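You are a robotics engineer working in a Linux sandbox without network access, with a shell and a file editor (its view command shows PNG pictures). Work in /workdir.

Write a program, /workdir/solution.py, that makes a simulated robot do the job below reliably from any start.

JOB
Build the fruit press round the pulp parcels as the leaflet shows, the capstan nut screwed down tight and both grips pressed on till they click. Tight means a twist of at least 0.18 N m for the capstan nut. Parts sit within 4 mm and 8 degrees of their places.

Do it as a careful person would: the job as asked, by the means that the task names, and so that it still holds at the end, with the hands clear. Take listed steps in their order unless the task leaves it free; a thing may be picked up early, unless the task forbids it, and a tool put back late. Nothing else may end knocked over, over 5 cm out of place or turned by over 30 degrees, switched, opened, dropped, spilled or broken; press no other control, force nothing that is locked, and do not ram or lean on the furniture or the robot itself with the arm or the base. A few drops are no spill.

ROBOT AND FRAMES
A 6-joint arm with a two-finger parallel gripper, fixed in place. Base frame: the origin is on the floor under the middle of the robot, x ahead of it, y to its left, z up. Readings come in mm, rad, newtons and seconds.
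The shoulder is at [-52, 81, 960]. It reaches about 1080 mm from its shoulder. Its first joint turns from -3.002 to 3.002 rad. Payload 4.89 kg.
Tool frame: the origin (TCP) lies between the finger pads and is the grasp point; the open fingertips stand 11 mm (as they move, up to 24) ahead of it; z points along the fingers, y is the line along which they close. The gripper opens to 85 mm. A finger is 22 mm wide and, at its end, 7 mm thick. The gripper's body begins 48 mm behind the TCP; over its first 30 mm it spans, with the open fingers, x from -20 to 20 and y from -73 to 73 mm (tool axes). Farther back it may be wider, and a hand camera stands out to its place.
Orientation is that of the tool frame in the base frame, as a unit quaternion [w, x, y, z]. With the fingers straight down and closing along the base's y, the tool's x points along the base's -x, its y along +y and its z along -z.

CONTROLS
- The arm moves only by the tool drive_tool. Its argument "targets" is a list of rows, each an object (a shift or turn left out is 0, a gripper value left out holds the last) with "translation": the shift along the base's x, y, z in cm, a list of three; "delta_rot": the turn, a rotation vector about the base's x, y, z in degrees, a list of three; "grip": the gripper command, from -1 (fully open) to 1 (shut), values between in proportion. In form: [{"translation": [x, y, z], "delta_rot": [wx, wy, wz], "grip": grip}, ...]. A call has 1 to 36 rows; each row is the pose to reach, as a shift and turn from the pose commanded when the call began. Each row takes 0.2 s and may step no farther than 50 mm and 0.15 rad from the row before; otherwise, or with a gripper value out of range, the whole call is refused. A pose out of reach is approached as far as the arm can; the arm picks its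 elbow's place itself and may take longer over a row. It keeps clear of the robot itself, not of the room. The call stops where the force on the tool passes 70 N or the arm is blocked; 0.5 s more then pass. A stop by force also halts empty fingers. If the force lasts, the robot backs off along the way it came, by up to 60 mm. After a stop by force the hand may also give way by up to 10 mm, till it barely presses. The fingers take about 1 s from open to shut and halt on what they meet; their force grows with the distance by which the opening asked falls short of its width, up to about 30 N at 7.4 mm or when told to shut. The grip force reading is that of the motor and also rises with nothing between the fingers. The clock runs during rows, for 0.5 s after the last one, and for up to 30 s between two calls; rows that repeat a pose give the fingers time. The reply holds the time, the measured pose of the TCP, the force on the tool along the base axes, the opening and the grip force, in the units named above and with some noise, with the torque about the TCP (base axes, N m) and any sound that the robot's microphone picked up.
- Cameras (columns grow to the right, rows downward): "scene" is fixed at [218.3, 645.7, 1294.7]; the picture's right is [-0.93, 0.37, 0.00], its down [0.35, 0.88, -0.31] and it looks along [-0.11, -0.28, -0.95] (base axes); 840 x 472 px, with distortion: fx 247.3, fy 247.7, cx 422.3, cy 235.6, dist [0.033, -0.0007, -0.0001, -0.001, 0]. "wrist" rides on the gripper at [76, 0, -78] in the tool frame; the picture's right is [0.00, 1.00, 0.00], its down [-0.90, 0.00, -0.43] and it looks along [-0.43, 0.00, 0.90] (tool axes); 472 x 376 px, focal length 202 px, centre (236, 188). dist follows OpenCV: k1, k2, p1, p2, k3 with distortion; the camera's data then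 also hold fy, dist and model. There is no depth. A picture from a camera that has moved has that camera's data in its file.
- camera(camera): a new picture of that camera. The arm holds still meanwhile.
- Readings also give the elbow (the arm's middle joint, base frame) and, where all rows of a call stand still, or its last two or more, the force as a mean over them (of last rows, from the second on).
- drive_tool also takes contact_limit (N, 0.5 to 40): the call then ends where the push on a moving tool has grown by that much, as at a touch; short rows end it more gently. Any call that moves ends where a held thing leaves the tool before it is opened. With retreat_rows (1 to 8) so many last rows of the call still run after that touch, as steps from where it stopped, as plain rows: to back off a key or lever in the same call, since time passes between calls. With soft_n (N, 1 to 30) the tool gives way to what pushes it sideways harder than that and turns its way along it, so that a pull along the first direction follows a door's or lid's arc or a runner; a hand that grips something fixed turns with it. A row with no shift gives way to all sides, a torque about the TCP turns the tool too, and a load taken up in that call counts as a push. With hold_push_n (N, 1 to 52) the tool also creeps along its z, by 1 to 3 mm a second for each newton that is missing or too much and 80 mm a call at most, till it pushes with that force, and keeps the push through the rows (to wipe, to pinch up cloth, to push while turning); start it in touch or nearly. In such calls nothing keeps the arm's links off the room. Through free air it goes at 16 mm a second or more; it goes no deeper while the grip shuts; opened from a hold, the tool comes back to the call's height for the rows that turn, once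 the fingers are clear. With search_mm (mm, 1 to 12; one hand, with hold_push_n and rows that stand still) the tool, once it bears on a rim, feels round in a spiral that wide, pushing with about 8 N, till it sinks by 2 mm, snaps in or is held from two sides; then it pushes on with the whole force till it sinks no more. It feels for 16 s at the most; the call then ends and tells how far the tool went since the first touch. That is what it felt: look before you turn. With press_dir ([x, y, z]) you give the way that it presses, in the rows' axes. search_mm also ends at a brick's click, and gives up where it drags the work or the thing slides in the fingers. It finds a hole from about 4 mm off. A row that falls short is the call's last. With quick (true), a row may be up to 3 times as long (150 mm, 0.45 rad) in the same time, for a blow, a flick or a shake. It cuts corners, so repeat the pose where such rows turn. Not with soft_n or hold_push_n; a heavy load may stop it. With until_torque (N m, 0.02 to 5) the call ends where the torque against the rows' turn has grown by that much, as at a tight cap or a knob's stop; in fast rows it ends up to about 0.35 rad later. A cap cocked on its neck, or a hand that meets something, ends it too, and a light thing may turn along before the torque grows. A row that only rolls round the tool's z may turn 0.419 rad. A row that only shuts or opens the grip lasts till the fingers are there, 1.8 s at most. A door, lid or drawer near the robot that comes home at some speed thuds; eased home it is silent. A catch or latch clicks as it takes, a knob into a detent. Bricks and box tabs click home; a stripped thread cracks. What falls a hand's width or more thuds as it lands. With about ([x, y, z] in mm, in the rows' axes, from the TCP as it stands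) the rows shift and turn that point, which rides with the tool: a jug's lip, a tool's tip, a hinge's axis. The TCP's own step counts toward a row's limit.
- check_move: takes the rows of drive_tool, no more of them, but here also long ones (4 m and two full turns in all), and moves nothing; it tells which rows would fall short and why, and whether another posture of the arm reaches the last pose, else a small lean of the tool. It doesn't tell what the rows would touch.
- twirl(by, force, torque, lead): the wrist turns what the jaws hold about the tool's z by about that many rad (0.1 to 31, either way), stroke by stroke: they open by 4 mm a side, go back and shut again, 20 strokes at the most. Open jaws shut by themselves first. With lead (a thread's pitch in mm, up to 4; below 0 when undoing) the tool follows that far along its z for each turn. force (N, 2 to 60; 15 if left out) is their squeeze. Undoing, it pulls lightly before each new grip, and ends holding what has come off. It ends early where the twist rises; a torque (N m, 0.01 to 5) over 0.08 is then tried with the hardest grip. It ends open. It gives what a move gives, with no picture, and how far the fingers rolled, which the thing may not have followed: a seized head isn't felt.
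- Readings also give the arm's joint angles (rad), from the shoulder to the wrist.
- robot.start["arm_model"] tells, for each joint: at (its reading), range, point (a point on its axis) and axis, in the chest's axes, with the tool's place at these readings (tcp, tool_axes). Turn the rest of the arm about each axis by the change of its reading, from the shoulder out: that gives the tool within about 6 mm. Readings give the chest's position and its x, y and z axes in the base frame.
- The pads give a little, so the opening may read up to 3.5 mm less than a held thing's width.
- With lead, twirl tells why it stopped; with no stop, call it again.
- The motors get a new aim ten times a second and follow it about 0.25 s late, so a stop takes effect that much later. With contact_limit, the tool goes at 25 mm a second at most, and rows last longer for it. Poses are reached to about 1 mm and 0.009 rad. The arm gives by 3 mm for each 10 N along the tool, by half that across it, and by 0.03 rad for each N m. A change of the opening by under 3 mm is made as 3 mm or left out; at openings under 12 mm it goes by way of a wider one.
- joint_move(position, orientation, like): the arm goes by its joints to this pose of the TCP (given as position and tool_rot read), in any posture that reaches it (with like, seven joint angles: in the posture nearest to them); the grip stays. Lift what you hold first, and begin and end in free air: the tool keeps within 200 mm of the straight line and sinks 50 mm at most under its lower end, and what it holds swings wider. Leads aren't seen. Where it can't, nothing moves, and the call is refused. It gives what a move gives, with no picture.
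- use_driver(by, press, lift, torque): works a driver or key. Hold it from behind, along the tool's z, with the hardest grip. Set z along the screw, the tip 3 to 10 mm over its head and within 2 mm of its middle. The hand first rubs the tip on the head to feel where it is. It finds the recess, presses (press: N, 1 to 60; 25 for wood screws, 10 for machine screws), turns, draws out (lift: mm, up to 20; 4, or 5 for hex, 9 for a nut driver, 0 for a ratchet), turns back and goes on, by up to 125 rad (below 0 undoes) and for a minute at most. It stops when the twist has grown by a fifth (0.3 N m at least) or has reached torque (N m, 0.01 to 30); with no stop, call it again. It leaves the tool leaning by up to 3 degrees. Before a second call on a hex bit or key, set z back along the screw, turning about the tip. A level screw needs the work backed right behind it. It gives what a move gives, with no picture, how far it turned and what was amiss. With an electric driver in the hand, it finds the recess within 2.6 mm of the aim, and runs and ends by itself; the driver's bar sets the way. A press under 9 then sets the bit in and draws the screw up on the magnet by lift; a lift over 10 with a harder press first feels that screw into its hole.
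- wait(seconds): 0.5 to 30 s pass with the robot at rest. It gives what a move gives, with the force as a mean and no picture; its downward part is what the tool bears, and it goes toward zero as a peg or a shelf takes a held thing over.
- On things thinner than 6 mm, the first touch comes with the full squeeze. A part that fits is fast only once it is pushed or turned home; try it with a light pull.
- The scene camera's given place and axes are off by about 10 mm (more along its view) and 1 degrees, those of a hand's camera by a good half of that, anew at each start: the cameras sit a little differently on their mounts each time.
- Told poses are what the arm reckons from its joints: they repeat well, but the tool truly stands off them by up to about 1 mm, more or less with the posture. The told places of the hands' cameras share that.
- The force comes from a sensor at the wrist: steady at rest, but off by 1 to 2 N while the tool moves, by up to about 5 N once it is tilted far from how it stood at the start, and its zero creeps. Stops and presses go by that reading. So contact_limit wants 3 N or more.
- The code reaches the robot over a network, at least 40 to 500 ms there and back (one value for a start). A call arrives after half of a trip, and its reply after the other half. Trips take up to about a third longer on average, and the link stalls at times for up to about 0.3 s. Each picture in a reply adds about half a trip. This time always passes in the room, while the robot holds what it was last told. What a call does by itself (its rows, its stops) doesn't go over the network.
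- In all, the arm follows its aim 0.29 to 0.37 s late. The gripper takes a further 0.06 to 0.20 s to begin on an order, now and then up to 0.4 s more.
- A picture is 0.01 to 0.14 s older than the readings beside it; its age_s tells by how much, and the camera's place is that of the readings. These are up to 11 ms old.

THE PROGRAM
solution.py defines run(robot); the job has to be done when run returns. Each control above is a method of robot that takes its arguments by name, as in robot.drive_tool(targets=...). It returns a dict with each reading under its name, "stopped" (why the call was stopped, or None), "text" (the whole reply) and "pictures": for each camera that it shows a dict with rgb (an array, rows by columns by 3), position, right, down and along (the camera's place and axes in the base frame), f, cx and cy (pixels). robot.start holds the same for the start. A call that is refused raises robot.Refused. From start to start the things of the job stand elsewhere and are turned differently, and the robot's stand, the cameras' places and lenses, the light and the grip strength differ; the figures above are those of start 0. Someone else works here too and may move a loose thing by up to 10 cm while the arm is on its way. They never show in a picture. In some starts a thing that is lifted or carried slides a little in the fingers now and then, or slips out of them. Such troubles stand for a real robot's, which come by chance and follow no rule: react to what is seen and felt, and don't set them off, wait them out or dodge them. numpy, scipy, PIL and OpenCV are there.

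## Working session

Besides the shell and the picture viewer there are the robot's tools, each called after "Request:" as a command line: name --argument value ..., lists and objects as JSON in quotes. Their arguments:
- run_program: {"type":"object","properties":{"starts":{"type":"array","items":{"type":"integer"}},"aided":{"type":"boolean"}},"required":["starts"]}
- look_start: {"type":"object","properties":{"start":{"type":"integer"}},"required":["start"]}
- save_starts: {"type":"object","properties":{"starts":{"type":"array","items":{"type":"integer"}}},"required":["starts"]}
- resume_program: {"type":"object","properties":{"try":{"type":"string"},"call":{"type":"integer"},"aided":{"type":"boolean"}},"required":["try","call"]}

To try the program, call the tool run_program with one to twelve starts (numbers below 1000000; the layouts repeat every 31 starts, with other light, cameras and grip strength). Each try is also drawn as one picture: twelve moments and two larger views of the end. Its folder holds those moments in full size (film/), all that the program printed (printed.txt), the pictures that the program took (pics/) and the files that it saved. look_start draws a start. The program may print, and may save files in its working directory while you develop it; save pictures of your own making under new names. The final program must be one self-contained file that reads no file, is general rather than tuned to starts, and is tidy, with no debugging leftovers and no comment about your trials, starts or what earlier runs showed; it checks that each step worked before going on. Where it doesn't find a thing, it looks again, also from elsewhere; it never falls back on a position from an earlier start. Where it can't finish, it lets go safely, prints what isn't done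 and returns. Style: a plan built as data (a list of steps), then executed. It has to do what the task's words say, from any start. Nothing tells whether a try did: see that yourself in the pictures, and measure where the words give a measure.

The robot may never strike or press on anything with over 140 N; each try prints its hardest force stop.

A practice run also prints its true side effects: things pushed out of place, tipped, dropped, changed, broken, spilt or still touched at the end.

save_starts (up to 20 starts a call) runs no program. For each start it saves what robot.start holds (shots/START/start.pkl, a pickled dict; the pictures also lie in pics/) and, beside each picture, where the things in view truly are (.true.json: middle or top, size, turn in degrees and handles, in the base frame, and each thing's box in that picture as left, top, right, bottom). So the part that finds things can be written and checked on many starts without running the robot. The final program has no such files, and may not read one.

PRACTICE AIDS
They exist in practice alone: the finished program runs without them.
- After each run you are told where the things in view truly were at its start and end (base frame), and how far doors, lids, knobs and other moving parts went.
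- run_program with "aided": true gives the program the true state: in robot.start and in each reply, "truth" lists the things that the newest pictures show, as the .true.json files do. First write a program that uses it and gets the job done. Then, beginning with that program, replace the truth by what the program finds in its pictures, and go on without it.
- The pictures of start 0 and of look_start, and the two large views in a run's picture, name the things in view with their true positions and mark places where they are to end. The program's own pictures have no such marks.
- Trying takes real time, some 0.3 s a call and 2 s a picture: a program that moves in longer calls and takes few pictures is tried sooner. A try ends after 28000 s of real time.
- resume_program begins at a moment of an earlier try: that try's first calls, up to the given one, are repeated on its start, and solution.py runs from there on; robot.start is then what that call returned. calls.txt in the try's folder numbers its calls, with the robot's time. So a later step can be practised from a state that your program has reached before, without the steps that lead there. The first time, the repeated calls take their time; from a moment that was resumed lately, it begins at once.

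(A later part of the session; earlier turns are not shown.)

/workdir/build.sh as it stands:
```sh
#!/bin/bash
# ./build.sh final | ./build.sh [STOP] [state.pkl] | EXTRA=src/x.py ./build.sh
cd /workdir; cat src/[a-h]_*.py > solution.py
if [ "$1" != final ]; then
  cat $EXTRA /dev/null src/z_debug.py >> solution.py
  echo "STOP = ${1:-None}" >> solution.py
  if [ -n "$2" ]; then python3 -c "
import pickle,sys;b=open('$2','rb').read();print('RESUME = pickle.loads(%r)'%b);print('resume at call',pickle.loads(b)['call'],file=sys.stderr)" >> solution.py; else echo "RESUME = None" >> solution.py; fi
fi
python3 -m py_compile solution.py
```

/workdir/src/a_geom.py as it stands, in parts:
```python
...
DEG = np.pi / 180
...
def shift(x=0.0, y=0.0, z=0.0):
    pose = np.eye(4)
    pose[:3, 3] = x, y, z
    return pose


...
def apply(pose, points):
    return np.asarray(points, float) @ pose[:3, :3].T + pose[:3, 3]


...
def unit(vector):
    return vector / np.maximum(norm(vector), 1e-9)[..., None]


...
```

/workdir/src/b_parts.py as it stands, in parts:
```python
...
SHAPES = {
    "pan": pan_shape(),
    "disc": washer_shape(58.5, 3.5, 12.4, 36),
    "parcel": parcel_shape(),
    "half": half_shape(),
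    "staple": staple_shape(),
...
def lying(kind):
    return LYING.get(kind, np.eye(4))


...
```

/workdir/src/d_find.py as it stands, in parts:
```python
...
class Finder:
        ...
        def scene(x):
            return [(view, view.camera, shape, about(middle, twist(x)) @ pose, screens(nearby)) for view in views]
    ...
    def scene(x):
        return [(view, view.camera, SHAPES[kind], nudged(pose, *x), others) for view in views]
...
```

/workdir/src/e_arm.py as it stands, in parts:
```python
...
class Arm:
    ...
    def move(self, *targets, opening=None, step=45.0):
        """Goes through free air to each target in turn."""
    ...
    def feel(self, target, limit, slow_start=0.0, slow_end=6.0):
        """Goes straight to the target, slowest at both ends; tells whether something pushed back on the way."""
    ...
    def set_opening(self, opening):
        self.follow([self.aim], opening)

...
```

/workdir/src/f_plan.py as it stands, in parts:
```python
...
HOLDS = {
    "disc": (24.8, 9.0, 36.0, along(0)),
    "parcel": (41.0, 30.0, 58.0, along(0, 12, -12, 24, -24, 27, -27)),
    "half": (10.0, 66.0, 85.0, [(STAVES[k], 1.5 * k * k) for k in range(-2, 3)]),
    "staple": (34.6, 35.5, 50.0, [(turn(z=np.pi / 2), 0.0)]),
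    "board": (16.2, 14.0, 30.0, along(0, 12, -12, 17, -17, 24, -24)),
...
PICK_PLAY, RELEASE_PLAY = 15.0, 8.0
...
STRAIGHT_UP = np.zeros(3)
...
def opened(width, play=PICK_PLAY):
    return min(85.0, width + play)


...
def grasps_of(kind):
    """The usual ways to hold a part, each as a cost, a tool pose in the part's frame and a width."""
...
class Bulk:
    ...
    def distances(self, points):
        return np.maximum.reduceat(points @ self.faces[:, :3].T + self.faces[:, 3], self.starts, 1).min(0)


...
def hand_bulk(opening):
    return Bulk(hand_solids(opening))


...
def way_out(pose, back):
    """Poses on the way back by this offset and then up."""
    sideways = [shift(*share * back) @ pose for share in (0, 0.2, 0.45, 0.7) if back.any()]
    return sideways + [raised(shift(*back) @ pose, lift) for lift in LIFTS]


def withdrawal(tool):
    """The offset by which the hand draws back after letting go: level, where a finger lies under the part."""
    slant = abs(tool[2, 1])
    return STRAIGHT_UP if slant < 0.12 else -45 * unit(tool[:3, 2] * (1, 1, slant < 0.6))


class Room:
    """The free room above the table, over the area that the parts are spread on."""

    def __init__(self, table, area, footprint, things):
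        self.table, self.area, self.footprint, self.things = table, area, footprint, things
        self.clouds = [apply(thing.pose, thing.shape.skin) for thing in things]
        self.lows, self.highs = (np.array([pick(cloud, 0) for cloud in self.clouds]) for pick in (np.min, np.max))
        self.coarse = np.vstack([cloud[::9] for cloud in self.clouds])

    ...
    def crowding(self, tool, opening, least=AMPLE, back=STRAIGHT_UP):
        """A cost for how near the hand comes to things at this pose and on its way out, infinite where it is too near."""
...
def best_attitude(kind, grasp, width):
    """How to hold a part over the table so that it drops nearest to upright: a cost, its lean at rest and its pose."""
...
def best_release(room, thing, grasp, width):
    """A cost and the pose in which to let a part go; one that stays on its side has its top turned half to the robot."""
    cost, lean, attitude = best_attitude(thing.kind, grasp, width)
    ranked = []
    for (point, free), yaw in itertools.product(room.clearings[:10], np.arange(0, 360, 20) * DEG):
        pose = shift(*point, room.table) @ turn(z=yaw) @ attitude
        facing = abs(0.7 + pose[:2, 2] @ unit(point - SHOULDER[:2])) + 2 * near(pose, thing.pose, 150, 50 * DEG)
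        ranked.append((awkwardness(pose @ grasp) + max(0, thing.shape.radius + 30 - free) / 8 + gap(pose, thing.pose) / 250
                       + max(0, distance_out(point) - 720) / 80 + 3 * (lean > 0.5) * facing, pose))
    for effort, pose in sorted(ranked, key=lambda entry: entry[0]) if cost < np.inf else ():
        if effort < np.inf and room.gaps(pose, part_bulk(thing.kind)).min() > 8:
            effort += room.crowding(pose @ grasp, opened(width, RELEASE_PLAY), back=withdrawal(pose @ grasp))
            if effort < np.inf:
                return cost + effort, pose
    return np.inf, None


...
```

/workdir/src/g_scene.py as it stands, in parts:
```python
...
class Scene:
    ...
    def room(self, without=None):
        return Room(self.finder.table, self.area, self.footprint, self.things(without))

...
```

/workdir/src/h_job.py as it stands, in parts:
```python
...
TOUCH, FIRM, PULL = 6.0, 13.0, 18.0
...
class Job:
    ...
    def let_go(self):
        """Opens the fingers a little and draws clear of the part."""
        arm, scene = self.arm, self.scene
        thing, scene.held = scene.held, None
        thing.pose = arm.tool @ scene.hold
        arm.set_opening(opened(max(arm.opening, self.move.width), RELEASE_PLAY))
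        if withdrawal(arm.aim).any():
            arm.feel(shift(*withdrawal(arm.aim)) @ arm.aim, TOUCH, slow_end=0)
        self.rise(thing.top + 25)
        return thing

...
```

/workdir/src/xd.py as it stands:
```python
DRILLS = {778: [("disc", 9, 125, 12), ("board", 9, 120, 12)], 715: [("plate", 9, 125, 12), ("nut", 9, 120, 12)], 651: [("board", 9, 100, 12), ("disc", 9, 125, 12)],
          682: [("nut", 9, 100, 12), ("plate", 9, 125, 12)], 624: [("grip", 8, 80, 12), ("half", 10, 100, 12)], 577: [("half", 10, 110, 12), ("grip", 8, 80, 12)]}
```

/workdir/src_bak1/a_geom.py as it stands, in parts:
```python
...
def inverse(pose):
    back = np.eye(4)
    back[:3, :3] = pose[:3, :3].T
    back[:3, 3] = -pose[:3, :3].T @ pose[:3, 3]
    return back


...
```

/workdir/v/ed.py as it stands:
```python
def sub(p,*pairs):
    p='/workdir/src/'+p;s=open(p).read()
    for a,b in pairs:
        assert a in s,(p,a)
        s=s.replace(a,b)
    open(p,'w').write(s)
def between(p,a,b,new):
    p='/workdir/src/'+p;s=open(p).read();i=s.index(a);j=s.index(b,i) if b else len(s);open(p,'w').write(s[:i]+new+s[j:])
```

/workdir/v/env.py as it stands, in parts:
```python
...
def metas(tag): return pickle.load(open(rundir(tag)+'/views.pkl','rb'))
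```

```bash
cd /workdir; sed -n 331,470p src/h_job.py; cat src/z_debug.py
```

```text
                agreement = scene.refit_on_press(view, thing, [raised(place, up) for up in (0, 5, 10, 16)], (4, 4, 3, 0.1))
            if agreement > 0.45 and sits_at(thing, place):
                thing.pose = raised(thing.pose, (place - thing.pose)[2, 3])
                return True
        return False

    def reach_hub(self, nut):
        """Brings the open fingers round the nut's hub, across its arms."""
        def tool():
            return raised(min((pose @ grasps_of("nut")[0][1] for pose in alike("nut", nut.pose)), key=awkwardness), 1)
        self.scene.go(raised(tool(), 65), opened(HOLDS["nut"][0]))
        self.scene.refit_press(self.arm.look())
        self.arm.move(raised(tool(), 30))
        if self.arm.feel(tool(), TOUCH, slow_end=0):
            raise Setback("the hand met something on its way down to the nut")

    def look_at_nut(self, nut):
        self.rise(nut.top + 25)
        view = self.scene.overlook(nut.middle, near=200)
        self.scene.refit_nut(view, nut)
        self.scene.refit_press(view)
        return self.scene.refit_nut(view, nut)

    # The steps

    def look_round(self):
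        self.scene.take_stock(self.scene.measure_pan(self.scene.spot_pan()))

    def fit(self, kind):
        """Puts a part in its place on the press, unless one is found sitting there already."""
        scene = self.scene
        for thing, place in itertools.product(scene.parts(kind), self.free_places(kind)):
            if sits_at(thing, place):
                place = max(alike(kind, place), key=lambda same: same[:3, 0] @ thing.pose[:3, 0])
                thing.pose = shift(*thing.pose[:2, 3], place[2, 3]) @ turn(z=heading(thing.pose))
                scene.add_to_press(thing, inverse(scene.frame(SEATS[kind].carrier)) @ place)
                return
        if not self.sits_right(self.leave(self.bring(kind))):
            raise Setback(f"the {kind} does not stay in its place")

    def screw_down_nut(self):
        """Sets the nut on the spindle, if it is not there yet, and twirls it till it is tight on the plate."""
        arm, scene = self.arm, self.scene
        for nut in scene.on_press("nut"):
            if not self.look_at_nut(nut):
                self.part = nut
                raise Setback("the nut is not on the spindle")
            self.reach_hub(nut)
        if not scene.on_press("nut"):
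            self.bring("nut")
            scene.held.pose = arm.tool @ scene.hold
            scene.add_to_press(scene.held, np.eye(4))
            scene.held = self.part = None
        nut, seat = scene.on_press("nut")[0], (scene.axis @ SEATS["nut"].places[0])[2, 3]
        over_nut = (arm.tool - nut.pose)[2, 3]
        for _ in range(6):
            level = arm.tool[2, 3]
            tight = arm.twirl(by=19, lead=PITCH, torque=TIGHT)
            nut.pose = raised(nut.pose, arm.tool[2, 3] - level)
            seen = scene.refit_nut(arm.look(), nut)
            if not seen or (tight and nut.pose[2, 3] - seat < 3):
                break
            if tight:
                arm.twirl(by=-5, lead=-PITCH)
            else:
                arm.move(raised(arm.aim, min(0, nut.pose[2, 3] + over_nut + 1 - arm.aim[2, 3])))
        if not (self.look_at_nut(nut) and tight and nut.pose[2, 3] - seat < 3):
            raise Setback("the nut does not come down tight on the plate")

    def press_on_grip(self):
        """Sets a grip on a pin and presses on its top till it clicks."""
        arm, scene = self.arm, self.scene
        grip = self.leave(self.bring("grip"))
        top = np.array([*grip.pose[:2, 3], grip.top])
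        tool = hand_pose(top - lowest(FINGERS_DOWN, 0.0) * UP, bearing(top))
        scene.go(raised(tool, 22), 85.0)
        view = arm.look()
        scene.refit_press(view)
        scene.refit_on_press(view, grip)
        tool[:2, 3] = grip.pose[:2, 3]
        arm.set_opening(0.0)
        arm.move(raised(tool, 12))
        touching = arm.feel(raised(tool, -6), TOUCH, slow_end=12)
        for force in GRIP_PUSHES:
            if touching and not arm.clicks:
                arm.press_down(force)
        self.rise(grip.top + 25)
        if not arm.clicks:
            raise Setback("the grip did not click")

    def check_nut(self):
        """Twists the nut once more, in case the work on the grips has loosened it."""
        arm, scene = self.arm, self.scene
        nut = scene.on_press("nut")[0]
        self.reach_hub(nut)
        arm.set_opening(0.0)
        before = arm.tool
        tight = not arm.follow([arm.aim @ turn(z=0.015 * (row + 1)) for row in range(36)], until_torque=TIGHT)
        for thing in [nut] + scene.on_press("grip"):
            thing.pose = about(nut.pose[:3, 3], turn(z=heading(arm.tool @ inverse(before)))) @ thing.pose
        arm.set_opening(opened(HOLDS["nut"][0], RELEASE_PLAY))
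        self.rise(nut.top + 110)
        if not tight:
            raise Setback("the nut has come loose")


PLAN = [
    ("find the pan and the parts", Job.look_round),
    ("drain disc over the spindle", Job.fit, "disc"),
    ("first pulp parcel", Job.fit, "parcel"),
    ("second pulp parcel", Job.fit, "parcel"),
    ("first basket half", Job.fit, "half"),
    ("second basket half", Job.fit, "half"),
    ("first locking staple", Job.fit, "staple"),
    ("second locking staple", Job.fit, "staple"),
    ("first pressing board", Job.fit, "board"),
    ("second pressing board", Job.fit, "board"),
    ("first pressing block", Job.fit, "block"),
    ("second pressing block", Job.fit, "block"),
    ("pressure plate", Job.fit, "plate"),
    ("capstan nut screwed down tight", Job.screw_down_nut),
    ("first grip pressed on", Job.press_on_grip),
    ("second grip pressed on", Job.press_on_grip),
    ("check that the nut is still tight", Job.check_nut),
]


def run(robot):
    job = Job(robot)
    for number, (_, action, *arguments) in enumerate(PLAN):
        try:
            job.persist(action, *arguments)
        except (Trouble, robot.Refused) as trouble:
            job.recover()
            print("Stopped:", trouble)
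            print("Not done:", "; ".join(step[0] for step in PLAN[number:]))
            return
    print("The press is built.")


# ---- practice only
import os, pickle, sys, time
np.set_printoptions(suppress=True, linewidth=200, precision=1)
_D = dict(n=0, calls=0, robot=None, log=None, clock=0, truth=None, step=0, job=None)
def _log(*a):
    if _D['log'] is None: _D['log'] = open('log.txt', 'w')
    print('[%d %.0fs]' % (_D['calls'], _D['clock']), *a, file=_D['log'], flush=True)
class _R:
    def __init__(s, r): s.r = r; s.start = r.start; s.Refused = r.Refused
    def __getattr__(s, name):
        def call(**k):
            o = getattr(s.r, name)(**k); _D['calls'] += 1; _D['clock'] = o.get('clock', _D['clock'])
            _D['F'] = o['wrist_force'][2] if 'wrist_force' in o else _D.get('F')
            if o.get('truth'): _D['truth'] = o['truth']
            known = ('clock', 'position', 'tool_rot', 'wrist_force', 'ft_torque', 'opening', 'grasp_force', 'joint', 'elbow', 'chest', 'truth', 'taken')
            extra = [l for l in o['text'].split('\n') if not l.startswith(known)]
            if name != 'camera' and (extra or o['stopped'] or name != 'drive_tool' or len(k) > 1 or len(k['targets']) == 1):
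                _log(' ', name, {a: b for a, b in k.items() if a != 'targets'}, 'z', o.get('position', [0] * 3)[2] if 'left the tool' not in o['text'] else o['position'], 'F', o.get('wrist_force'), 'T', o.get('ft_torque'), 'op', o.get('opening'), o.get('grasp_force'), '|'.join(extra)[:260].replace("the commanded pose now lies on the row's line as far as the tool got", ''))
            return o
        return call
def _draw(entries, tag):
    ims = []
    for v in list({id(e[0]): e[0] for e in entries}.values())[:1]:
        im = cv2.resize(v.rgb[..., ::-1], None, fx=2, fy=2, interpolation=cv2.INTER_CUBIC)
        for w, cam, S, T, others in entries:
            if w is v:
                for q in v.project(apply(T, S.points[v.visible(S, T, others)])) * 2 + .5: im[int(q[1]):int(q[1]) + 2, int(q[0]):int(q[0]) + 2] = (0, 255, 0)
        ims.append(im)
    os.makedirs('dbg', exist_ok=True); cv2.imwrite('dbg/%03d_%s.jpg' % (_D['calls'], tag), ims[0], [1, 92])
_fit = fit_edges
def fit_edges(scene, spread, reaches):
    x, a, n = _fit(scene, spread, reaches); _D['last'] = (scene, x, a, n); _D['best'] = max(_D.get('best', 0), a); _D['fits'] = _D.get('fits', 0) + 1; return x, a, n
def _six(T): return '%s %s' % (T[:3, 3].round(1), (rotvec(T) / DEG).round(1))
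def _wrap(cls, name, after):
    f = getattr(cls, name)
    def g(*a, **k):
        pre = after(None, None, *a, **k); r = f(*a, **k); after(r, [pre], *a, **k); return r
    setattr(cls, name, g)
def _held(r, pre, s, view):
    if pre is None: _D['best'] = _D['fits'] = 0; return s.hold
    _log('held', s.held.kind, r, _six(inverse(PADS) @ s.hold @ inverse(pre[0]) @ PADS), 'ag %.2f n %d fits %d' % (_D['best'], _D['last'][3], _D['fits']), 'op', s.arm.opening, 'Fz', _D.get('F')); _draw([(view, view.camera, s.held.shape, view.tool @ s.hold, ())], 'held')
def _press(r, pre, s, view, *a):
    if pre is None: return s.axis
    sc, x, a, n = _D['last']; _log('press', (x[:4] * [1, 1, 1, 57.3]).round(1), 'ag %.2f n %d' % (a, n), 'own', (np.abs(np.r_[0, 0, 0, x[4:]].reshape(-1, 3)).max(0) * [1, 1, 57.3]).round(1)); _draw(sc(0 * x), 'press')
def _on(r, pre, s, view, thing, *a):
    if pre is None: return thing.pose
    _log('onpress', thing.kind, 'ag %.2f n %d' % (r, _D['last'][3]), _six(inverse(s.axis) @ thing.pose), 'moved', (thing.pose - pre[0])[:3, 3].round(1)); _draw([(view, view.camera, thing.shape, thing.pose, screens(s.things(thing)))], 'on')
_wrap(Scene, 'refit_on_press', _on)
def _init(s, *a): Exception.__init__(s, *a); _log('!!!!!', type(s).__name__, *a)
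Trouble.__init__ = _init
def _low(r, pre, s, place):
    if pre is None: return inverse(s.scene.axis) @ place
    _log('lowered', s.scene.held.kind, (s.arm.tool @ s.scene.hold - s.scene.frame(SEATS[s.scene.held.kind].carrier) @ r)[:3, 3].round(1))
_wrap(Job, 'lower_into', _low)
def _re(r, pre, s, view, thing):
    if pre is None: return thing.pose
    _log('recheck', thing.kind, r, _six(inverse(pre[0]) @ thing.pose), 'ag %.2f' % refine([view], thing.kind, thing.pose, (1, 1, .1, .01), (1.5,))[1], 'at', thing.middle.round()); _draw([(view, view.camera, thing.shape, thing.pose, ())], 'recheck')
def _mv(r, pre, s, kind):
    if pre is None: return time.process_time()
    m = r; T = m.way[0] if isinstance(m, Push) else m.source @ m.grasp
    more = 'PUSH' if isinstance(m, Push) else 'w %.0f back %s -> %s tilt %.0f lean %.0f' % (m.width, m.back.round(), 'press' if s.scene.over_press(m.target[:3, 3]) else m.target[:3, 3].round(), np.arccos(-(m.target @ m.grasp)[2, 2]) / DEG, Thing(m.thing.kind, m.target).lean / DEG)
    _log('move', m.thing.kind, 'lean %.0f cost %.1f tilt %.0f cam %s' % (m.thing.lean / DEG, m.cost, np.arccos(-T[2, 2]) / DEG, 'low' if T[2, 0] < 1e-6 else 'high'), more, 'at', m.thing.middle.round(), 'r %.0f cpu %.1f' % (distance_out(m.thing.middle), time.process_time() - pre[0]))
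def _stock(r, pre, s, *a):
    if pre is None: return time.process_time()
    _log('pan', _six(s.axis), 'mount', _six(s.arm.mount_error), 'stock', *['%s %.2f' % (t.kind, t.score) for t in s.loose + s.obstacles], 'cpu %.0f' % (time.process_time() - pre[0]))
def _say(name):
    def f(r, pre, s, *a, **k):
        if pre is not None: _log(name, *[x for x in a if isinstance(x, (str, float, int))], '->', r if isinstance(r, (bool, float, int, type(None), np.bool_)) else '')
    return f
_wrap(Scene, 'refit_held', _held); _wrap(Scene, 'refit_press', _press); _wrap(Scene, 'recheck', _re); _wrap(Job, 'choose_move', _mv); _wrap(Scene, 'take_stock', _stock)
for _c, _n in ((Scene, 'seek'), (Scene, 'follow_press'), (Job, 'put_back'), (Job, 'recover'), (Job, 'put_down'), (Job, 'sits_right')): _wrap(_c, _n, _say(_n))
def _ff(r, pre, s, views, kind, *a):
    if pre is None: return time.process_time()
    _log('fallen', kind, 'score %.2f lean %.0f bottom %.1f at' % (r.score, r.lean / DEG, r.bottom - s.table), r.middle.round(), 'up', r.pose[2, :3].round(1), 'cpu %.0f' % (time.process_time() - pre[0]))
    if r.score: _draw([(v, v.camera, r.shape, r.pose, ()) for v in views], 'fallen')
_wrap(Finder, 'find_fallen', _ff)
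_look = Arm.look; _VM = {}
def _look2(s):
    v = _look(s); sc = _D['job'].scene if _D['job'] else None
    _VM[_D['calls']] = dict(tool=v.tool, opening=v.opening, hold=sc and sc.hold, held=sc and sc.held and sc.held.kind, things=sc and {k: [(t.kind, t.pose) for t in getattr(sc, k)] for k in ('press', 'loose', 'obstacles')})
    pickle.dump(_VM, open('views.pkl', 'wb')); return v
Arm.look = _look2
def _state(job):
    s = job.scene; f = lambda L: [(t.kind, t.pose) for t in L]
    return dict(places=[t.place for t in s.press], press=f(s.press), loose=f(s.loose), obstacles=f(s.obstacles), area=s.area, footprint=s.footprint, table=s.finder.table, tint=s.finder.tint, top=s.finder.top, mounts=job.arm.mounts, err=job.arm.mount_error, aim=job.arm.aim)
def _restore(job, d):
    s = job.scene; s.area, s.footprint, s.finder = d['area'], d['footprint'], Finder(d['table'], d['tint'])
    s.finder.top = d['top']
    for k in ('press', 'loose', 'obstacles'): setattr(s, k, [Thing(*t) for t in d[k]])
    for t, p in zip(s.press, d.get('places', ())): t.place = p
    job.arm.mounts, job.arm.mount_error, job.arm.aim, job.arm.doubt = d['mounts'], d['err'], d['aim'], .2
_run = run
def run(robot):
    global PLAN
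    R = _R(robot); t0 = time.time(); first = 0
    def stepper(i, name, action):
        def f(job, *a):
            _D['job'] = job
            if RESUME and i == RESUME['step'] and not job.scene.press: _restore(job, RESUME)
            _log('=====', i, name, 'real %.0f cpu %.0f' % (time.time() - t0, time.process_time())); action(job, *a)
            R.wait(seconds=0.5); os.makedirs('state', exist_ok=True); pickle.dump(dict(_state(job), step=i + 1, call=_D['calls']), open('state/%02d.pkl' % (i + 1), 'wb'))
        return f
    PLAN = [(n, stepper(i, n, f), *a) for i, (n, f, *a) in enumerate(PLAN)][RESUME['step'] if RESUME else 0:STOP]
    if RESUME:
        _D['calls'] = RESUME['call']; R.start = dict(robot.start, pictures=robot.camera(camera='wrist')['pictures']); _D['calls'] += 1
    _run(R); _log('end real %.0f cpu %.0f' % (time.time() - t0, time.process_time()))
```

```bash
cd /workdir; cat v/f.sh v/tr v/show.py v/st.py v/env.py; . v/f.sh; f 034_start9 40 140 | cut -c1-230
```

```text
f () 
{ 
    ./lg $1 | grep -v ' {} z.*[0-9] $\| wait' | awk -F'[][ ]' -v a=$2 -v b=$3 '$2>=a && $2<=b' | cut -c1-200
}
#!/bin/bash
# troubles of a run: v/tr TAG [from] [count]
grep -h 'DRILL\|DROP\|!!!\|move \|left the tool\|fallen\|leant\|search_mm\|sits_right.*False' /workdir/runs/*$1/log.txt | grep -v 'Setback the arm was stopped: \(test\|stopped in row .*left the\)' | sed 's/back \[0. 0. 0.\] //; s/ cpu [0-9.]*$//; s/ [0-9]*s\]/]/; s/drive_tool.*left the tool.*/SLIP/; s/  */ /g; s/\. / /g; s/\.\]/]/g' | awk -F'[][]' -v a=${2:-0} '$2+0>=a' | head -${3:-45} | cut -c1-170
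import sys,glob,cv2,u
d=sorted(glob.glob('/workdir/runs/*'+sys.argv[1]+'*'))[-1]
fs=[f for a in sys.argv[2:] for f in sorted(glob.glob(d+'/dbg/'+a+'*'))]
n=len(fs);sc=1 if n==1 else .8 if n<=2 else .55 if n<=6 else .4
print([f.split('/')[-1] for f in fs])
u.sheet([cv2.resize(cv2.imread(f),None,fx=sc,fy=sc,interpolation=cv2.INTER_AREA) for f in fs],min(n,2 if n<=2 else 3 if n<=6 else 4))
from env import *
def job_at(tag,n):
    d=pickle.load(open(rundir(tag)+'/state/%02d.pkl'%n,'rb'))
    j=Job.__new__(Job);j.failed=[];s=j.scene=Scene(None);s.area,s.footprint,s.finder=d['area'],d['footprint'],Finder(d['table'],d['tint']);s.finder.top=d['top']
    for k in ('press','loose','obstacles'): setattr(s,k,[Thing(*t) for t in d[k]])
    for t,p in zip(s.press,d['places']): t.place=p
    return j
def job_view(tag,n,state):
    j=job_at(tag,state);M=metas(tag);m=M[min(k for k in M if k>=n)];s=j.scene
    places={t.kind+str(i):t.place for i,t in enumerate(s.press)}
    for k in ('press','loose','obstacles'): setattr(s,k,[Thing(*t) for t in m['things'][k]])
    for i,t in enumerate(s.press): t.place=places.get(t.kind+str(i),inverse(s.axis)@t.pose)
    return j
import glob,pickle,sys,time,u
for f in sorted(glob.glob('/workdir/src/[a-h]_*.py')): exec(compile(open(f).read(),f,'exec'))
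KIND={'fruit press pan':'pan','drain disc':'disc','pulp parcel':'parcel','basket half':'half','locking staple':'staple','pressing board':'board','pressing block':'block','pressure plate':'plate','capstan nut':'nut','wooden grip':'grip','staple block':'holder'}
def true_pose(t):
    k=KIND.get(t['name']);x,y,z=t['centre'];T=shift(x,y,740)@turn(z=t['yaw']*DEG)
    if k=='pan': T=T@shift(0,15)
    if k=='half': T=T@shift(0,4)
    if k in('block','holder','staple'): T=T@turn(z=np.pi/2)
    if k=='staple': T=raised(T,4)
    if k=='grip': T=T@turn(z=-np.pi/2)@shift(0,21,9.3)@turn(x=85.5*DEG)
    return k,T
def load(f):
    d=pickle.load(open(f,'rb'));return [(t,View(P,T,o)) for t,P,T,o in d['views']],[true_pose(t) for t in d['truth'] if t['name'] in KIND]
def overlay(v,things,c=None,w=472,h=376,s=1):
    c=np.array([236,188]) if c is None else c
    im=u.crop(dict(rgb=v.rgb),c,w,h,s)
    for S,T in things:
        S=SHAPES[S] if isinstance(S,str) else S
        for q in v.project(apply(T,S.points[v.visible(S,T,[(SHAPES[a] if isinstance(a,str) else a,b) for a,b in things if b is not T])])):
            q=(q-[c[0]-w/2,c[1]-h/2])*s+(s-1)/2
            if 0<=q[0]<im.shape[1]-1 and 0<=q[1]<im.shape[0]-1: im[int(round(q[1])),int(round(q[0]))]=(0,255,0)
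    return im
np.set_printoptions(suppress=True,linewidth=170)
import json,os
def rundir(tag): return sorted(glob.glob('/workdir/runs/*'+tag+'*'))[-1]
def loadrun(tag,calls=None,state=1):
    d=rundir(tag);st=pickle.load(open(f'{d}/state/%02d.pkl'%state,'rb')) if os.path.exists(f'{d}/state/%02d.pkl'%state) else None
    meta=pickle.load(open(d+'/views.pkl','rb')) if os.path.exists(d+'/views.pkl') else {};V={}
    fs=sorted(glob.glob(d+'/pics/*_wrist.json'),key=lambda f:int(os.path.basename(f).split('_')[0]))
    for f,n in zip(fs[::-1],sorted(meta)[::-1]):
        if calls is not None and n not in calls: continue
        P=json.load(open(f));P['rgb']=cv2.imread(f[:-4]+'png')[...,::-1];v=View(P,np.eye(4),meta.get(n,{}).get('opening',85))
        if st: v.tool=v.told@inverse(st['mounts'][0]);v.camera=v.told@st['err']
        if n in meta: v.tool=meta[n]['tool'];v.meta=meta[n]
        V[n]=v
    return dict(sorted(V.items())),st

def ov(v,S,T,c=None,w=200,h=160,s=3,others=(),gamma=.7):
    S=SHAPES[S] if isinstance(S,str) else S
    if c is None: q=v.project(apply(T,S.points[v.visible(S,T,others)]));c=(q.min(0)+q.max(0))/2
    im=(255*(u.crop(dict(rgb=v.rgb),c,w,h,s)/255)**gamma).astype('u1')
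    for q in v.project(apply(T,S.points[v.visible(S,T,others)])):
        q=(q-[c[0]-w/2,c[1]-h/2])*s+(s-1)/2;cv2.circle(im,tuple(np.round(q).astype(int)),1,(0,255,0),-1)
    return im
def metas(tag): return pickle.load(open(rundir(tag)+'/views.pkl','rb'))
[41 79s] {cl: 6.0} z 830.5 F [0.2, 0.0, 0.1] T [-0.02, 0.05, 0.02] op 24.8 0.1 
[43 82s] {cl: 18.0} z 855.6 F [-0.3, -0.2, -1.5] T [-0.02, -0.03, 0.01] op 10.1 25.9 
[44 82s] held half True [-0.1 -0. -0.2] [-0. 0.3 -0.1] ag 0.76 n 799 fits 2 op 10.1 Fz -1.5
[54 106s] fallen half score 1.06 lean 90 bottom 0.0 at [487. 169. 774.] up [0.1 -1. 0.] cpu 6
[54 106s] seek half -> None
[54 106s] move half lean 90 cost 22.1 tilt 12 cam low w 10 back [0. 0. 0.] -> [534. 239. 747.] tilt 68 lean 14 at [487. 169. 774.] r 460 cpu 2.6
[54 106s] DRILL half up [0.09, -1.0, 0.0] tip [60. -15. 9.] pointing [-0.26, 0.96, -0.13] to up [0.05, -0.24, 0.97] drop -0
[56 120s] recheck half True [-0.2 1.3 0.3] [-0.1 -0. -0.3] ag 0.82 at [487. 169. 772.]
[58 124s] {cl: 6.0} z 814.1 F [1.0, 0.4, 1.7] T [-0.07, 0.18, 0.01] op 24.8 0.1 
[60 127s] {cl: 18.0} z 839.4 F [0.4, 0.5, -0.5] T [0.02, 0.14, -0.01] op 10.1 25.9 
[61 127s] held half True [-0. -0.1 0.7] [-0.1 -0. 0.] ag 0.87 n 1011 fits 2 op 10.1 Fz -0.5
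[63 132s] held half True [0. 0. 0.1] [-0.1 -0. 0.] ag 0.84 n 1012 fits 2 op 10.1 Fz 2.5
[65 136s] {cl: 6.0} z 770.3 F [-2.3, 2.5, 7.6] T [0.19, -0.08, -0.05] op 10.4 25.8 
[67 140s] put_down -> None
[74 155s] fallen half score 1.19 lean 90 bottom 0.0 at [517. 196. 774.] up [0. -1. 0.] cpu 6
[74 155s] seek half -> None
[74 155s] move half lean 90 cost 18.4 tilt 35 cam high w 10 back [10. -23. 37.] -> [534. 234. 744.] tilt 51 lean 8 at [517. 196. 774.] r 497 cpu 2.0
[74 155s] DRILL half up [0.03, -1.0, 0.0] tip [-60. -16. 5.] pointing [0.22, 0.83, -0.52] to up [-0.07, -0.13, 0.99] drop -0
[76 167s] recheck half True [-0.3 1. -0.1] [-0. 0. 0.3] ag 0.83 at [517. 196. 773.]
[78 170s] {cl: 6.0} z 841.7 F [1.1, 0.3, -1.7] T [0.07, 0.22, 0.1] op 24.5 0.2 
[79 173s] {cl: 6.0} z 804.7 F [0.4, 0.4, -1.8] T [0.07, 0.14, 0.05] op 24.5 0.1 
[81 178s] {cl: 18.0} z 841.5 F [0.8, 0.3, -3.6] T [0.14, 0.1, 0.07] op 10.1 25.7 
[82 178s] held half True [-0.1 0. 0.2] [0.1 0.2 0.] ag 0.80 n 568 fits 2 op 10.1 Fz -3.6
[84 184s] held half True [0.2 -0.1 0.3] [0.1 -0. -0.1] ag 0.80 n 567 fits 2 op 10.1 Fz 3.2
[86 187s] {cl: 6.0} z 769.1 F [0.3, 2.4, 6.8] T [-0.37, 0.45, -0.2] op 10.1 26.0 
[88 191s] put_down -> None
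[95 204s] fallen half score 1.18 lean 90 bottom 0.0 at [573. 267. 774.] up [0.1 -1. 0.] cpu 7
[95 204s] seek half -> None
[95 204s] move half lean 90 cost 19.8 tilt 28 cam low w 10 back [18. 11. 40.] -> [535. 235. 744.] tilt 61 lean 8 at [573. 267. 774.] r 578 cpu 2.3
[95 204s] DRILL half up [0.07, -1.0, 0.0] tip [-60. -15. 7.] pointing [0.24, 0.9, -0.36] to up [-0.07, -0.13, 0.99] drop -0
[97 221s] recheck half True [-0.2 1.2 0.2] [-0.3 0.2 -1.] ag 0.86 at [573. 267. 772.]
[99 224s] {cl: 6.0} z 840.3 F [0.1, 0.2, -1.4] T [-0.08, 0.08, 0.02] op 24.8 0.0 
[100 228s] {cl: 6.0} z 800.5 F [-0.3, 0.7, -1.1] T [-0.12, 0.03, 0.07] op 24.8 0.2 
[102 232s] {cl: 18.0} z 839.6 F [-0.4, 0.2, -2.8] T [0.05, 0.01, 0.03] op 10.1 26.1 
[103 232s] held half True [0.7 -0.1 0.1] [-0.1 0.1 -0.1] ag 0.85 n 934 fits 2 op 10.1 Fz -2.8
[105 236s] held half True [0.2 0. -0.1] [0.1 -0.1 -0.] ag 0.85 n 934 fits 2 op 10.1 Fz 3.7
[107 240s] {cl: 6.0} z 766.0 F [0.4, 3.2, 8.2] T [-0.16, 0.56, -0.15] op 10.1 25.9 
[109 245s] put_down -> None
[116 260s] fallen half score 0.91 lean 90 bottom 0.0 at [553. 285. 774.] up [-0.1 -1. 0.] cpu 9
[116 260s] seek half -> None
[116 260s] move half lean 90 cost 20.0 tilt 30 cam high w 10 back [19. -12. 39.] -> [530. 228. 749.] tilt 56 lean 13 at [553. 285. 774.] r 570 cpu 2.4
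[116 260s] DRILL half up [-0.08, -1.0, 0.0] tip [60. -15. 6.] pointing [-0.24, 0.88, -0.4] to up [0.16, -0.16, 0.98] drop -0
[118 275s] recheck half True [-2.6 1.3 -0.4] [-0.2 1. -4.3] ag 0.85 at [553. 288. 773.]
[120 279s] {cl: 6.0} z 845.5 F [0.5, 0.1, -2.1] T [0.06, 0.2, 0.04] op 24.8 0.1 
[121 282s] {cl: 6.0} z 805.5 F [0.5, -0.1, -2.4] T [0.1, 0.21, 0.03] op 24.8 0.1 
[123 286s] {cl: 18.0} z 845.0 F [0.0, -0.1, -3.9] T [-0.04, 0.18, -0.02] op 10.1 25.3 
[124 286s] held half True [-0.4 -0.1 -0.3] [0.1 -0. 0.1] ag 0.83 n 706 fits 2 op 10.1 Fz -3.9
[126 290s] held half True [-0. -0. -0.1] [0.1 0.1 -0.2] ag 0.84 n 713 fits 2 op 10.1 Fz 4.2
[128 294s] {cl: 6.0} z 777.9 F [-0.5, 1.2, 7.8] T [0.11, 0.5, -0.32] op 10.1 25.8 
[130 298s] put_down -> None
[137 312s] fallen half score 0.02 lean 37 bottom 0.0 at [494. 223. 804.] up [0.5 -0.3 0.8] cpu 7
```

```bash
cd /workdir; grep -n "withdrawal" src/*.py v/*.py | cut -c1-170; cat v/ed.py; cat v/t21.py
```

```text
src/f_plan.py:156:def withdrawal(tool):
src/f_plan.py:338:            effort += room.crowding(pose @ grasp, opened(width, RELEASE_PLAY), back=withdrawal(pose @ grasp))
src/h_job.py:215:        if withdrawal(arm.aim).any():
src/h_job.py:216:            arm.feel(shift(*withdrawal(arm.aim)) @ arm.aim, TOUCH, slow_end=0)
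src/h_job.py:225:        if awkwardness(tool) + room.crowding(tool, opening, 0.5, withdrawal(tool)) == np.inf:
src/x8.py:14:    w = withdrawal(arm.aim); print(w)
def sub(p,*pairs):
    p='/workdir/src/'+p;s=open(p).read()
    for a,b in pairs:
        assert a in s,(p,a)
        s=s.replace(a,b)
    open(p,'w').write(s)
def between(p,a,b,new):
    p='/workdir/src/'+p;s=open(p).read();i=s.index(a);j=s.index(b,i) if b else len(s);open(p,'w').write(s[:i]+new+s[j:])
from t11 import *
# Monte Carlo of the planner on fallen parts, ideal physics
ORDER=['disc','parcel','parcel','half','half','staple','staple','board','board','block','block','plate','nut','grip','grip']
def rest(kind,pose):
    S=SHAPES[kind];up=S.settle(pose[2,:3][None])[0];R=rests_of(kind);best=R[(R@up).argmax()]
    up=best if best@up>.99 else up
    P=about(apply(pose,S.middle),levelling(pose[:3,:3]@up))@pose
    return tidiest(kind,raised(P,740-apply(P,S.hull)[:,2].min()))
def setup(seed,kind):
    rng=np.random.default_rng(seed);s=rng.integers(31);j=job_of(s);sc=j.scene
    idx=rng.choice([i for i,k in enumerate(ORDER) if k==kind])
    for k in ORDER[:idx]:
        ts=[t for t in sc.loose if t.kind==k];pl=sorted(j.free_places(k),key=lambda p:-distance_out(p[:3,3]))[0]
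        t=ts[0] if ts else Thing(k,pl)
        if not ts: sc.loose.append(t)
        t.pose=pl@turn(z=rng.uniform(0,6)) if k=='nut' else pl;sc.add_to_press(t,np.eye(4) if k=='nut' else inverse(sc.frame(SEATS[k].carrier))@pl)
    ts=[t for t in sc.loose if t.kind==kind];t=ts[0] if ts else Thing(kind,shift(*sc.axis[:3,3]+(-200,0,0)))
    if not ts: sc.loose.append(t)
    for o in ts[1:]: sc.loose.remove(o);sc.obstacles.append(o)
    room=sc.room(t);src=t.middle-sc.axis[:3,3]
    while 1:
        a=np.arctan2(src[1],src[0])+rng.normal()*.6;r=90+abs(rng.normal())*110
        P=rest(kind,shift(*sc.axis[:2,3]+r*np.array([np.cos(a),np.sin(a)]),800)@turn(*Rotation.random(random_state=int(rng.integers(1e9))).as_rotvec())@shift(*-t.shape.middle))
        if room.gaps(P,part_bulk(kind)).min()>1 and not any(overlap(Thing(kind,P),o) for o in room.things): break
    t.pose=P;return s,j,t
def trial(seed,kind):
    s,j,t=setup(seed,kind);sc=j.scene;t0=time.time();o='%s seed %d L%d up %s r%.0f R%.0f: '%(kind,seed,s,t.pose[2,:3].round(1),norm(t.middle[:2]-sc.axis[:2,3]),distance_out(t.middle));ok=False
    for k in range(8):
        try: m=j.choose_move(kind)
        except Trouble: o+='NOWAY';break
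        if isinstance(m,Push): o+='push c%.0f|'%m.cost;m.thing.pose=m.target;continue
        if sc.over_press(m.target[:3,3]): ok=True;o+='in c%.0f'%m.cost;break
        m.thing.pose=rest(m.thing.kind,m.target);j.failed.append(m.grasp);o+='%s w%.0f c%.0f>%.0f|'%(m.thing.kind[:2] if m.thing is not t else '',m.width,m.cost,m.thing.lean/DEG)
    print('ok  ' if ok else 'FAIL',o,'%.0fs'%(time.time()-t0),flush=True)
if __name__=='__main__':
    a,b=map(int,sys.argv[1:3])
    for seed in range(a,b):
        for kind in sys.argv[3:]: trial(seed,kind)
```

```bash
cd /workdir/v; cat > /tmp/e1.py <<'E'
from ed import *
between('f_plan.py','def withdrawal(tool):','class Room:','''def withdrawal(kind, pose, grasp, opening):
    """The offset by which the hand draws back from a part it has let go: level, where a finger lies under the part."""
    tool, skin = pose @ grasp, apply(pose, SHAPES[kind].skin[::2])
    slant, bulk = abs(tool[2, 1]), hand_bulk(round(opening))
    if slant < 0.12 and all(bulk.distances(apply(inverse(out), skin)).min() > 0 for out in way_out(tool, STRAIGHT_UP)[1:]):
        return STRAIGHT_UP
    return -45 * unit(tool[:3, 2] * (1, 1, slant < 0.6))


''')
sub('f_plan.py',('''            effort += room.crowding(pose @ grasp, opened(width, RELEASE_PLAY), back=withdrawal(pose @ grasp))
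''','''            effort += room.crowding(pose @ grasp, opening, back=withdrawal(thing.kind, pose, grasp, opening))
'''),('''    cost, lean, attitude = best_attitude(thing.kind, grasp, width)
    ranked = []
''','''    cost, lean, attitude = best_attitude(thing.kind, grasp, width)
    ranked, opening = [], opened(width, RELEASE_PLAY)
'''))
sub('h_job.py',('''        arm.set_opening(opened(max(arm.opening, self.move.width), RELEASE_PLAY))
        if withdrawal(arm.aim).any():
            arm.feel(shift(*withdrawal(arm.aim)) @ arm.aim, TOUCH, slow_end=0)
''','''        opening = opened(max(arm.opening, self.move.width), RELEASE_PLAY)
        arm.set_opening(opening)
        back = withdrawal(thing.kind, thing.pose, inverse(scene.hold), opening)
        if back.any():
            arm.feel(shift(*back) @ arm.aim, TOUCH, slow_end=0)
'''),('''0.5, withdrawal(tool)) == np.inf''','''0.5, withdrawal(thing.kind, spot, grasp, opening)) == np.inf'''))
E
PYTHONPATH=. python3 /tmp/e1.py
cat > t24.py <<'E'
from env import *
for kind in HOLDS:
    o=[]
    for c,g,w in grasps_of(kind):
        P=shift(700,0,740)@lying(kind) if kind!='grip' else shift(700,0,740)
        T=P@g;skin=apply(P,SHAPES[kind].skin[::2]);b=hand_bulk(round(opened(w,RELEASE_PLAY)))
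        d=min(b.distances(apply(inverse(out),skin)).min() for out in way_out(T,STRAIGHT_UP)[1:])
        if d<1.5:o.append('%.0f/%.1f'%(np.arccos(-T[2,2])/DEG,d))
    print(kind,len(grasps_of(kind)),len(o),o[:14])
M=metas('034_start9')
for n in (63,84,105,126):
    m=M[n];T=m['tool'];P=T@m['hold'];skin=apply(P,SHAPES['half'].skin);b=hand_bulk(18)
    print(n,'slant %.2f'%T[2,1],[round(b.distances(apply(inverse(out),skin)).min(),1) for out in way_out(T,STRAIGHT_UP)],withdrawal('half',P,inverse(m['hold']),18).round())
E
OMP_NUM_THREADS=1 python3 t24.py
```

```text
disc 11 0 []
parcel 154 0 []
half 110 0 []
staple 11 0 []
board 154 0 []
block 77 0 []
plate 11 0 []
nut 11 0 []
grip 22 1 ['141/-12.3']
63 slant -0.01 [np.float64(2.4), np.float64(2.3), np.float64(2.2), np.float64(-4.7), np.float64(-2.9), np.float64(26.4)] [-11.  40.  17.]
84 slant 0.03 [np.float64(2.3), np.float64(1.5), np.float64(-2.4), np.float64(-5.1), np.float64(-2.3), np.float64(22.3)] [-35.   2.  28.]
105 slant -0.03 [np.float64(2.2), np.float64(2.5), np.float64(1.5), np.float64(-5.0), np.float64(-2.8), np.float64(23.1)] [-36.  16.  22.]
126 slant -0.11 [np.float64(2.2), np.float64(2.6), np.float64(0.8), np.float64(-4.1), np.float64(-3.8), np.float64(21.6)] [-35.  12.  26.]
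```

```bash
cd /workdir; EXTRA="src/xd.py src/x9.py" ./build.sh
```

```text
(no output)
```

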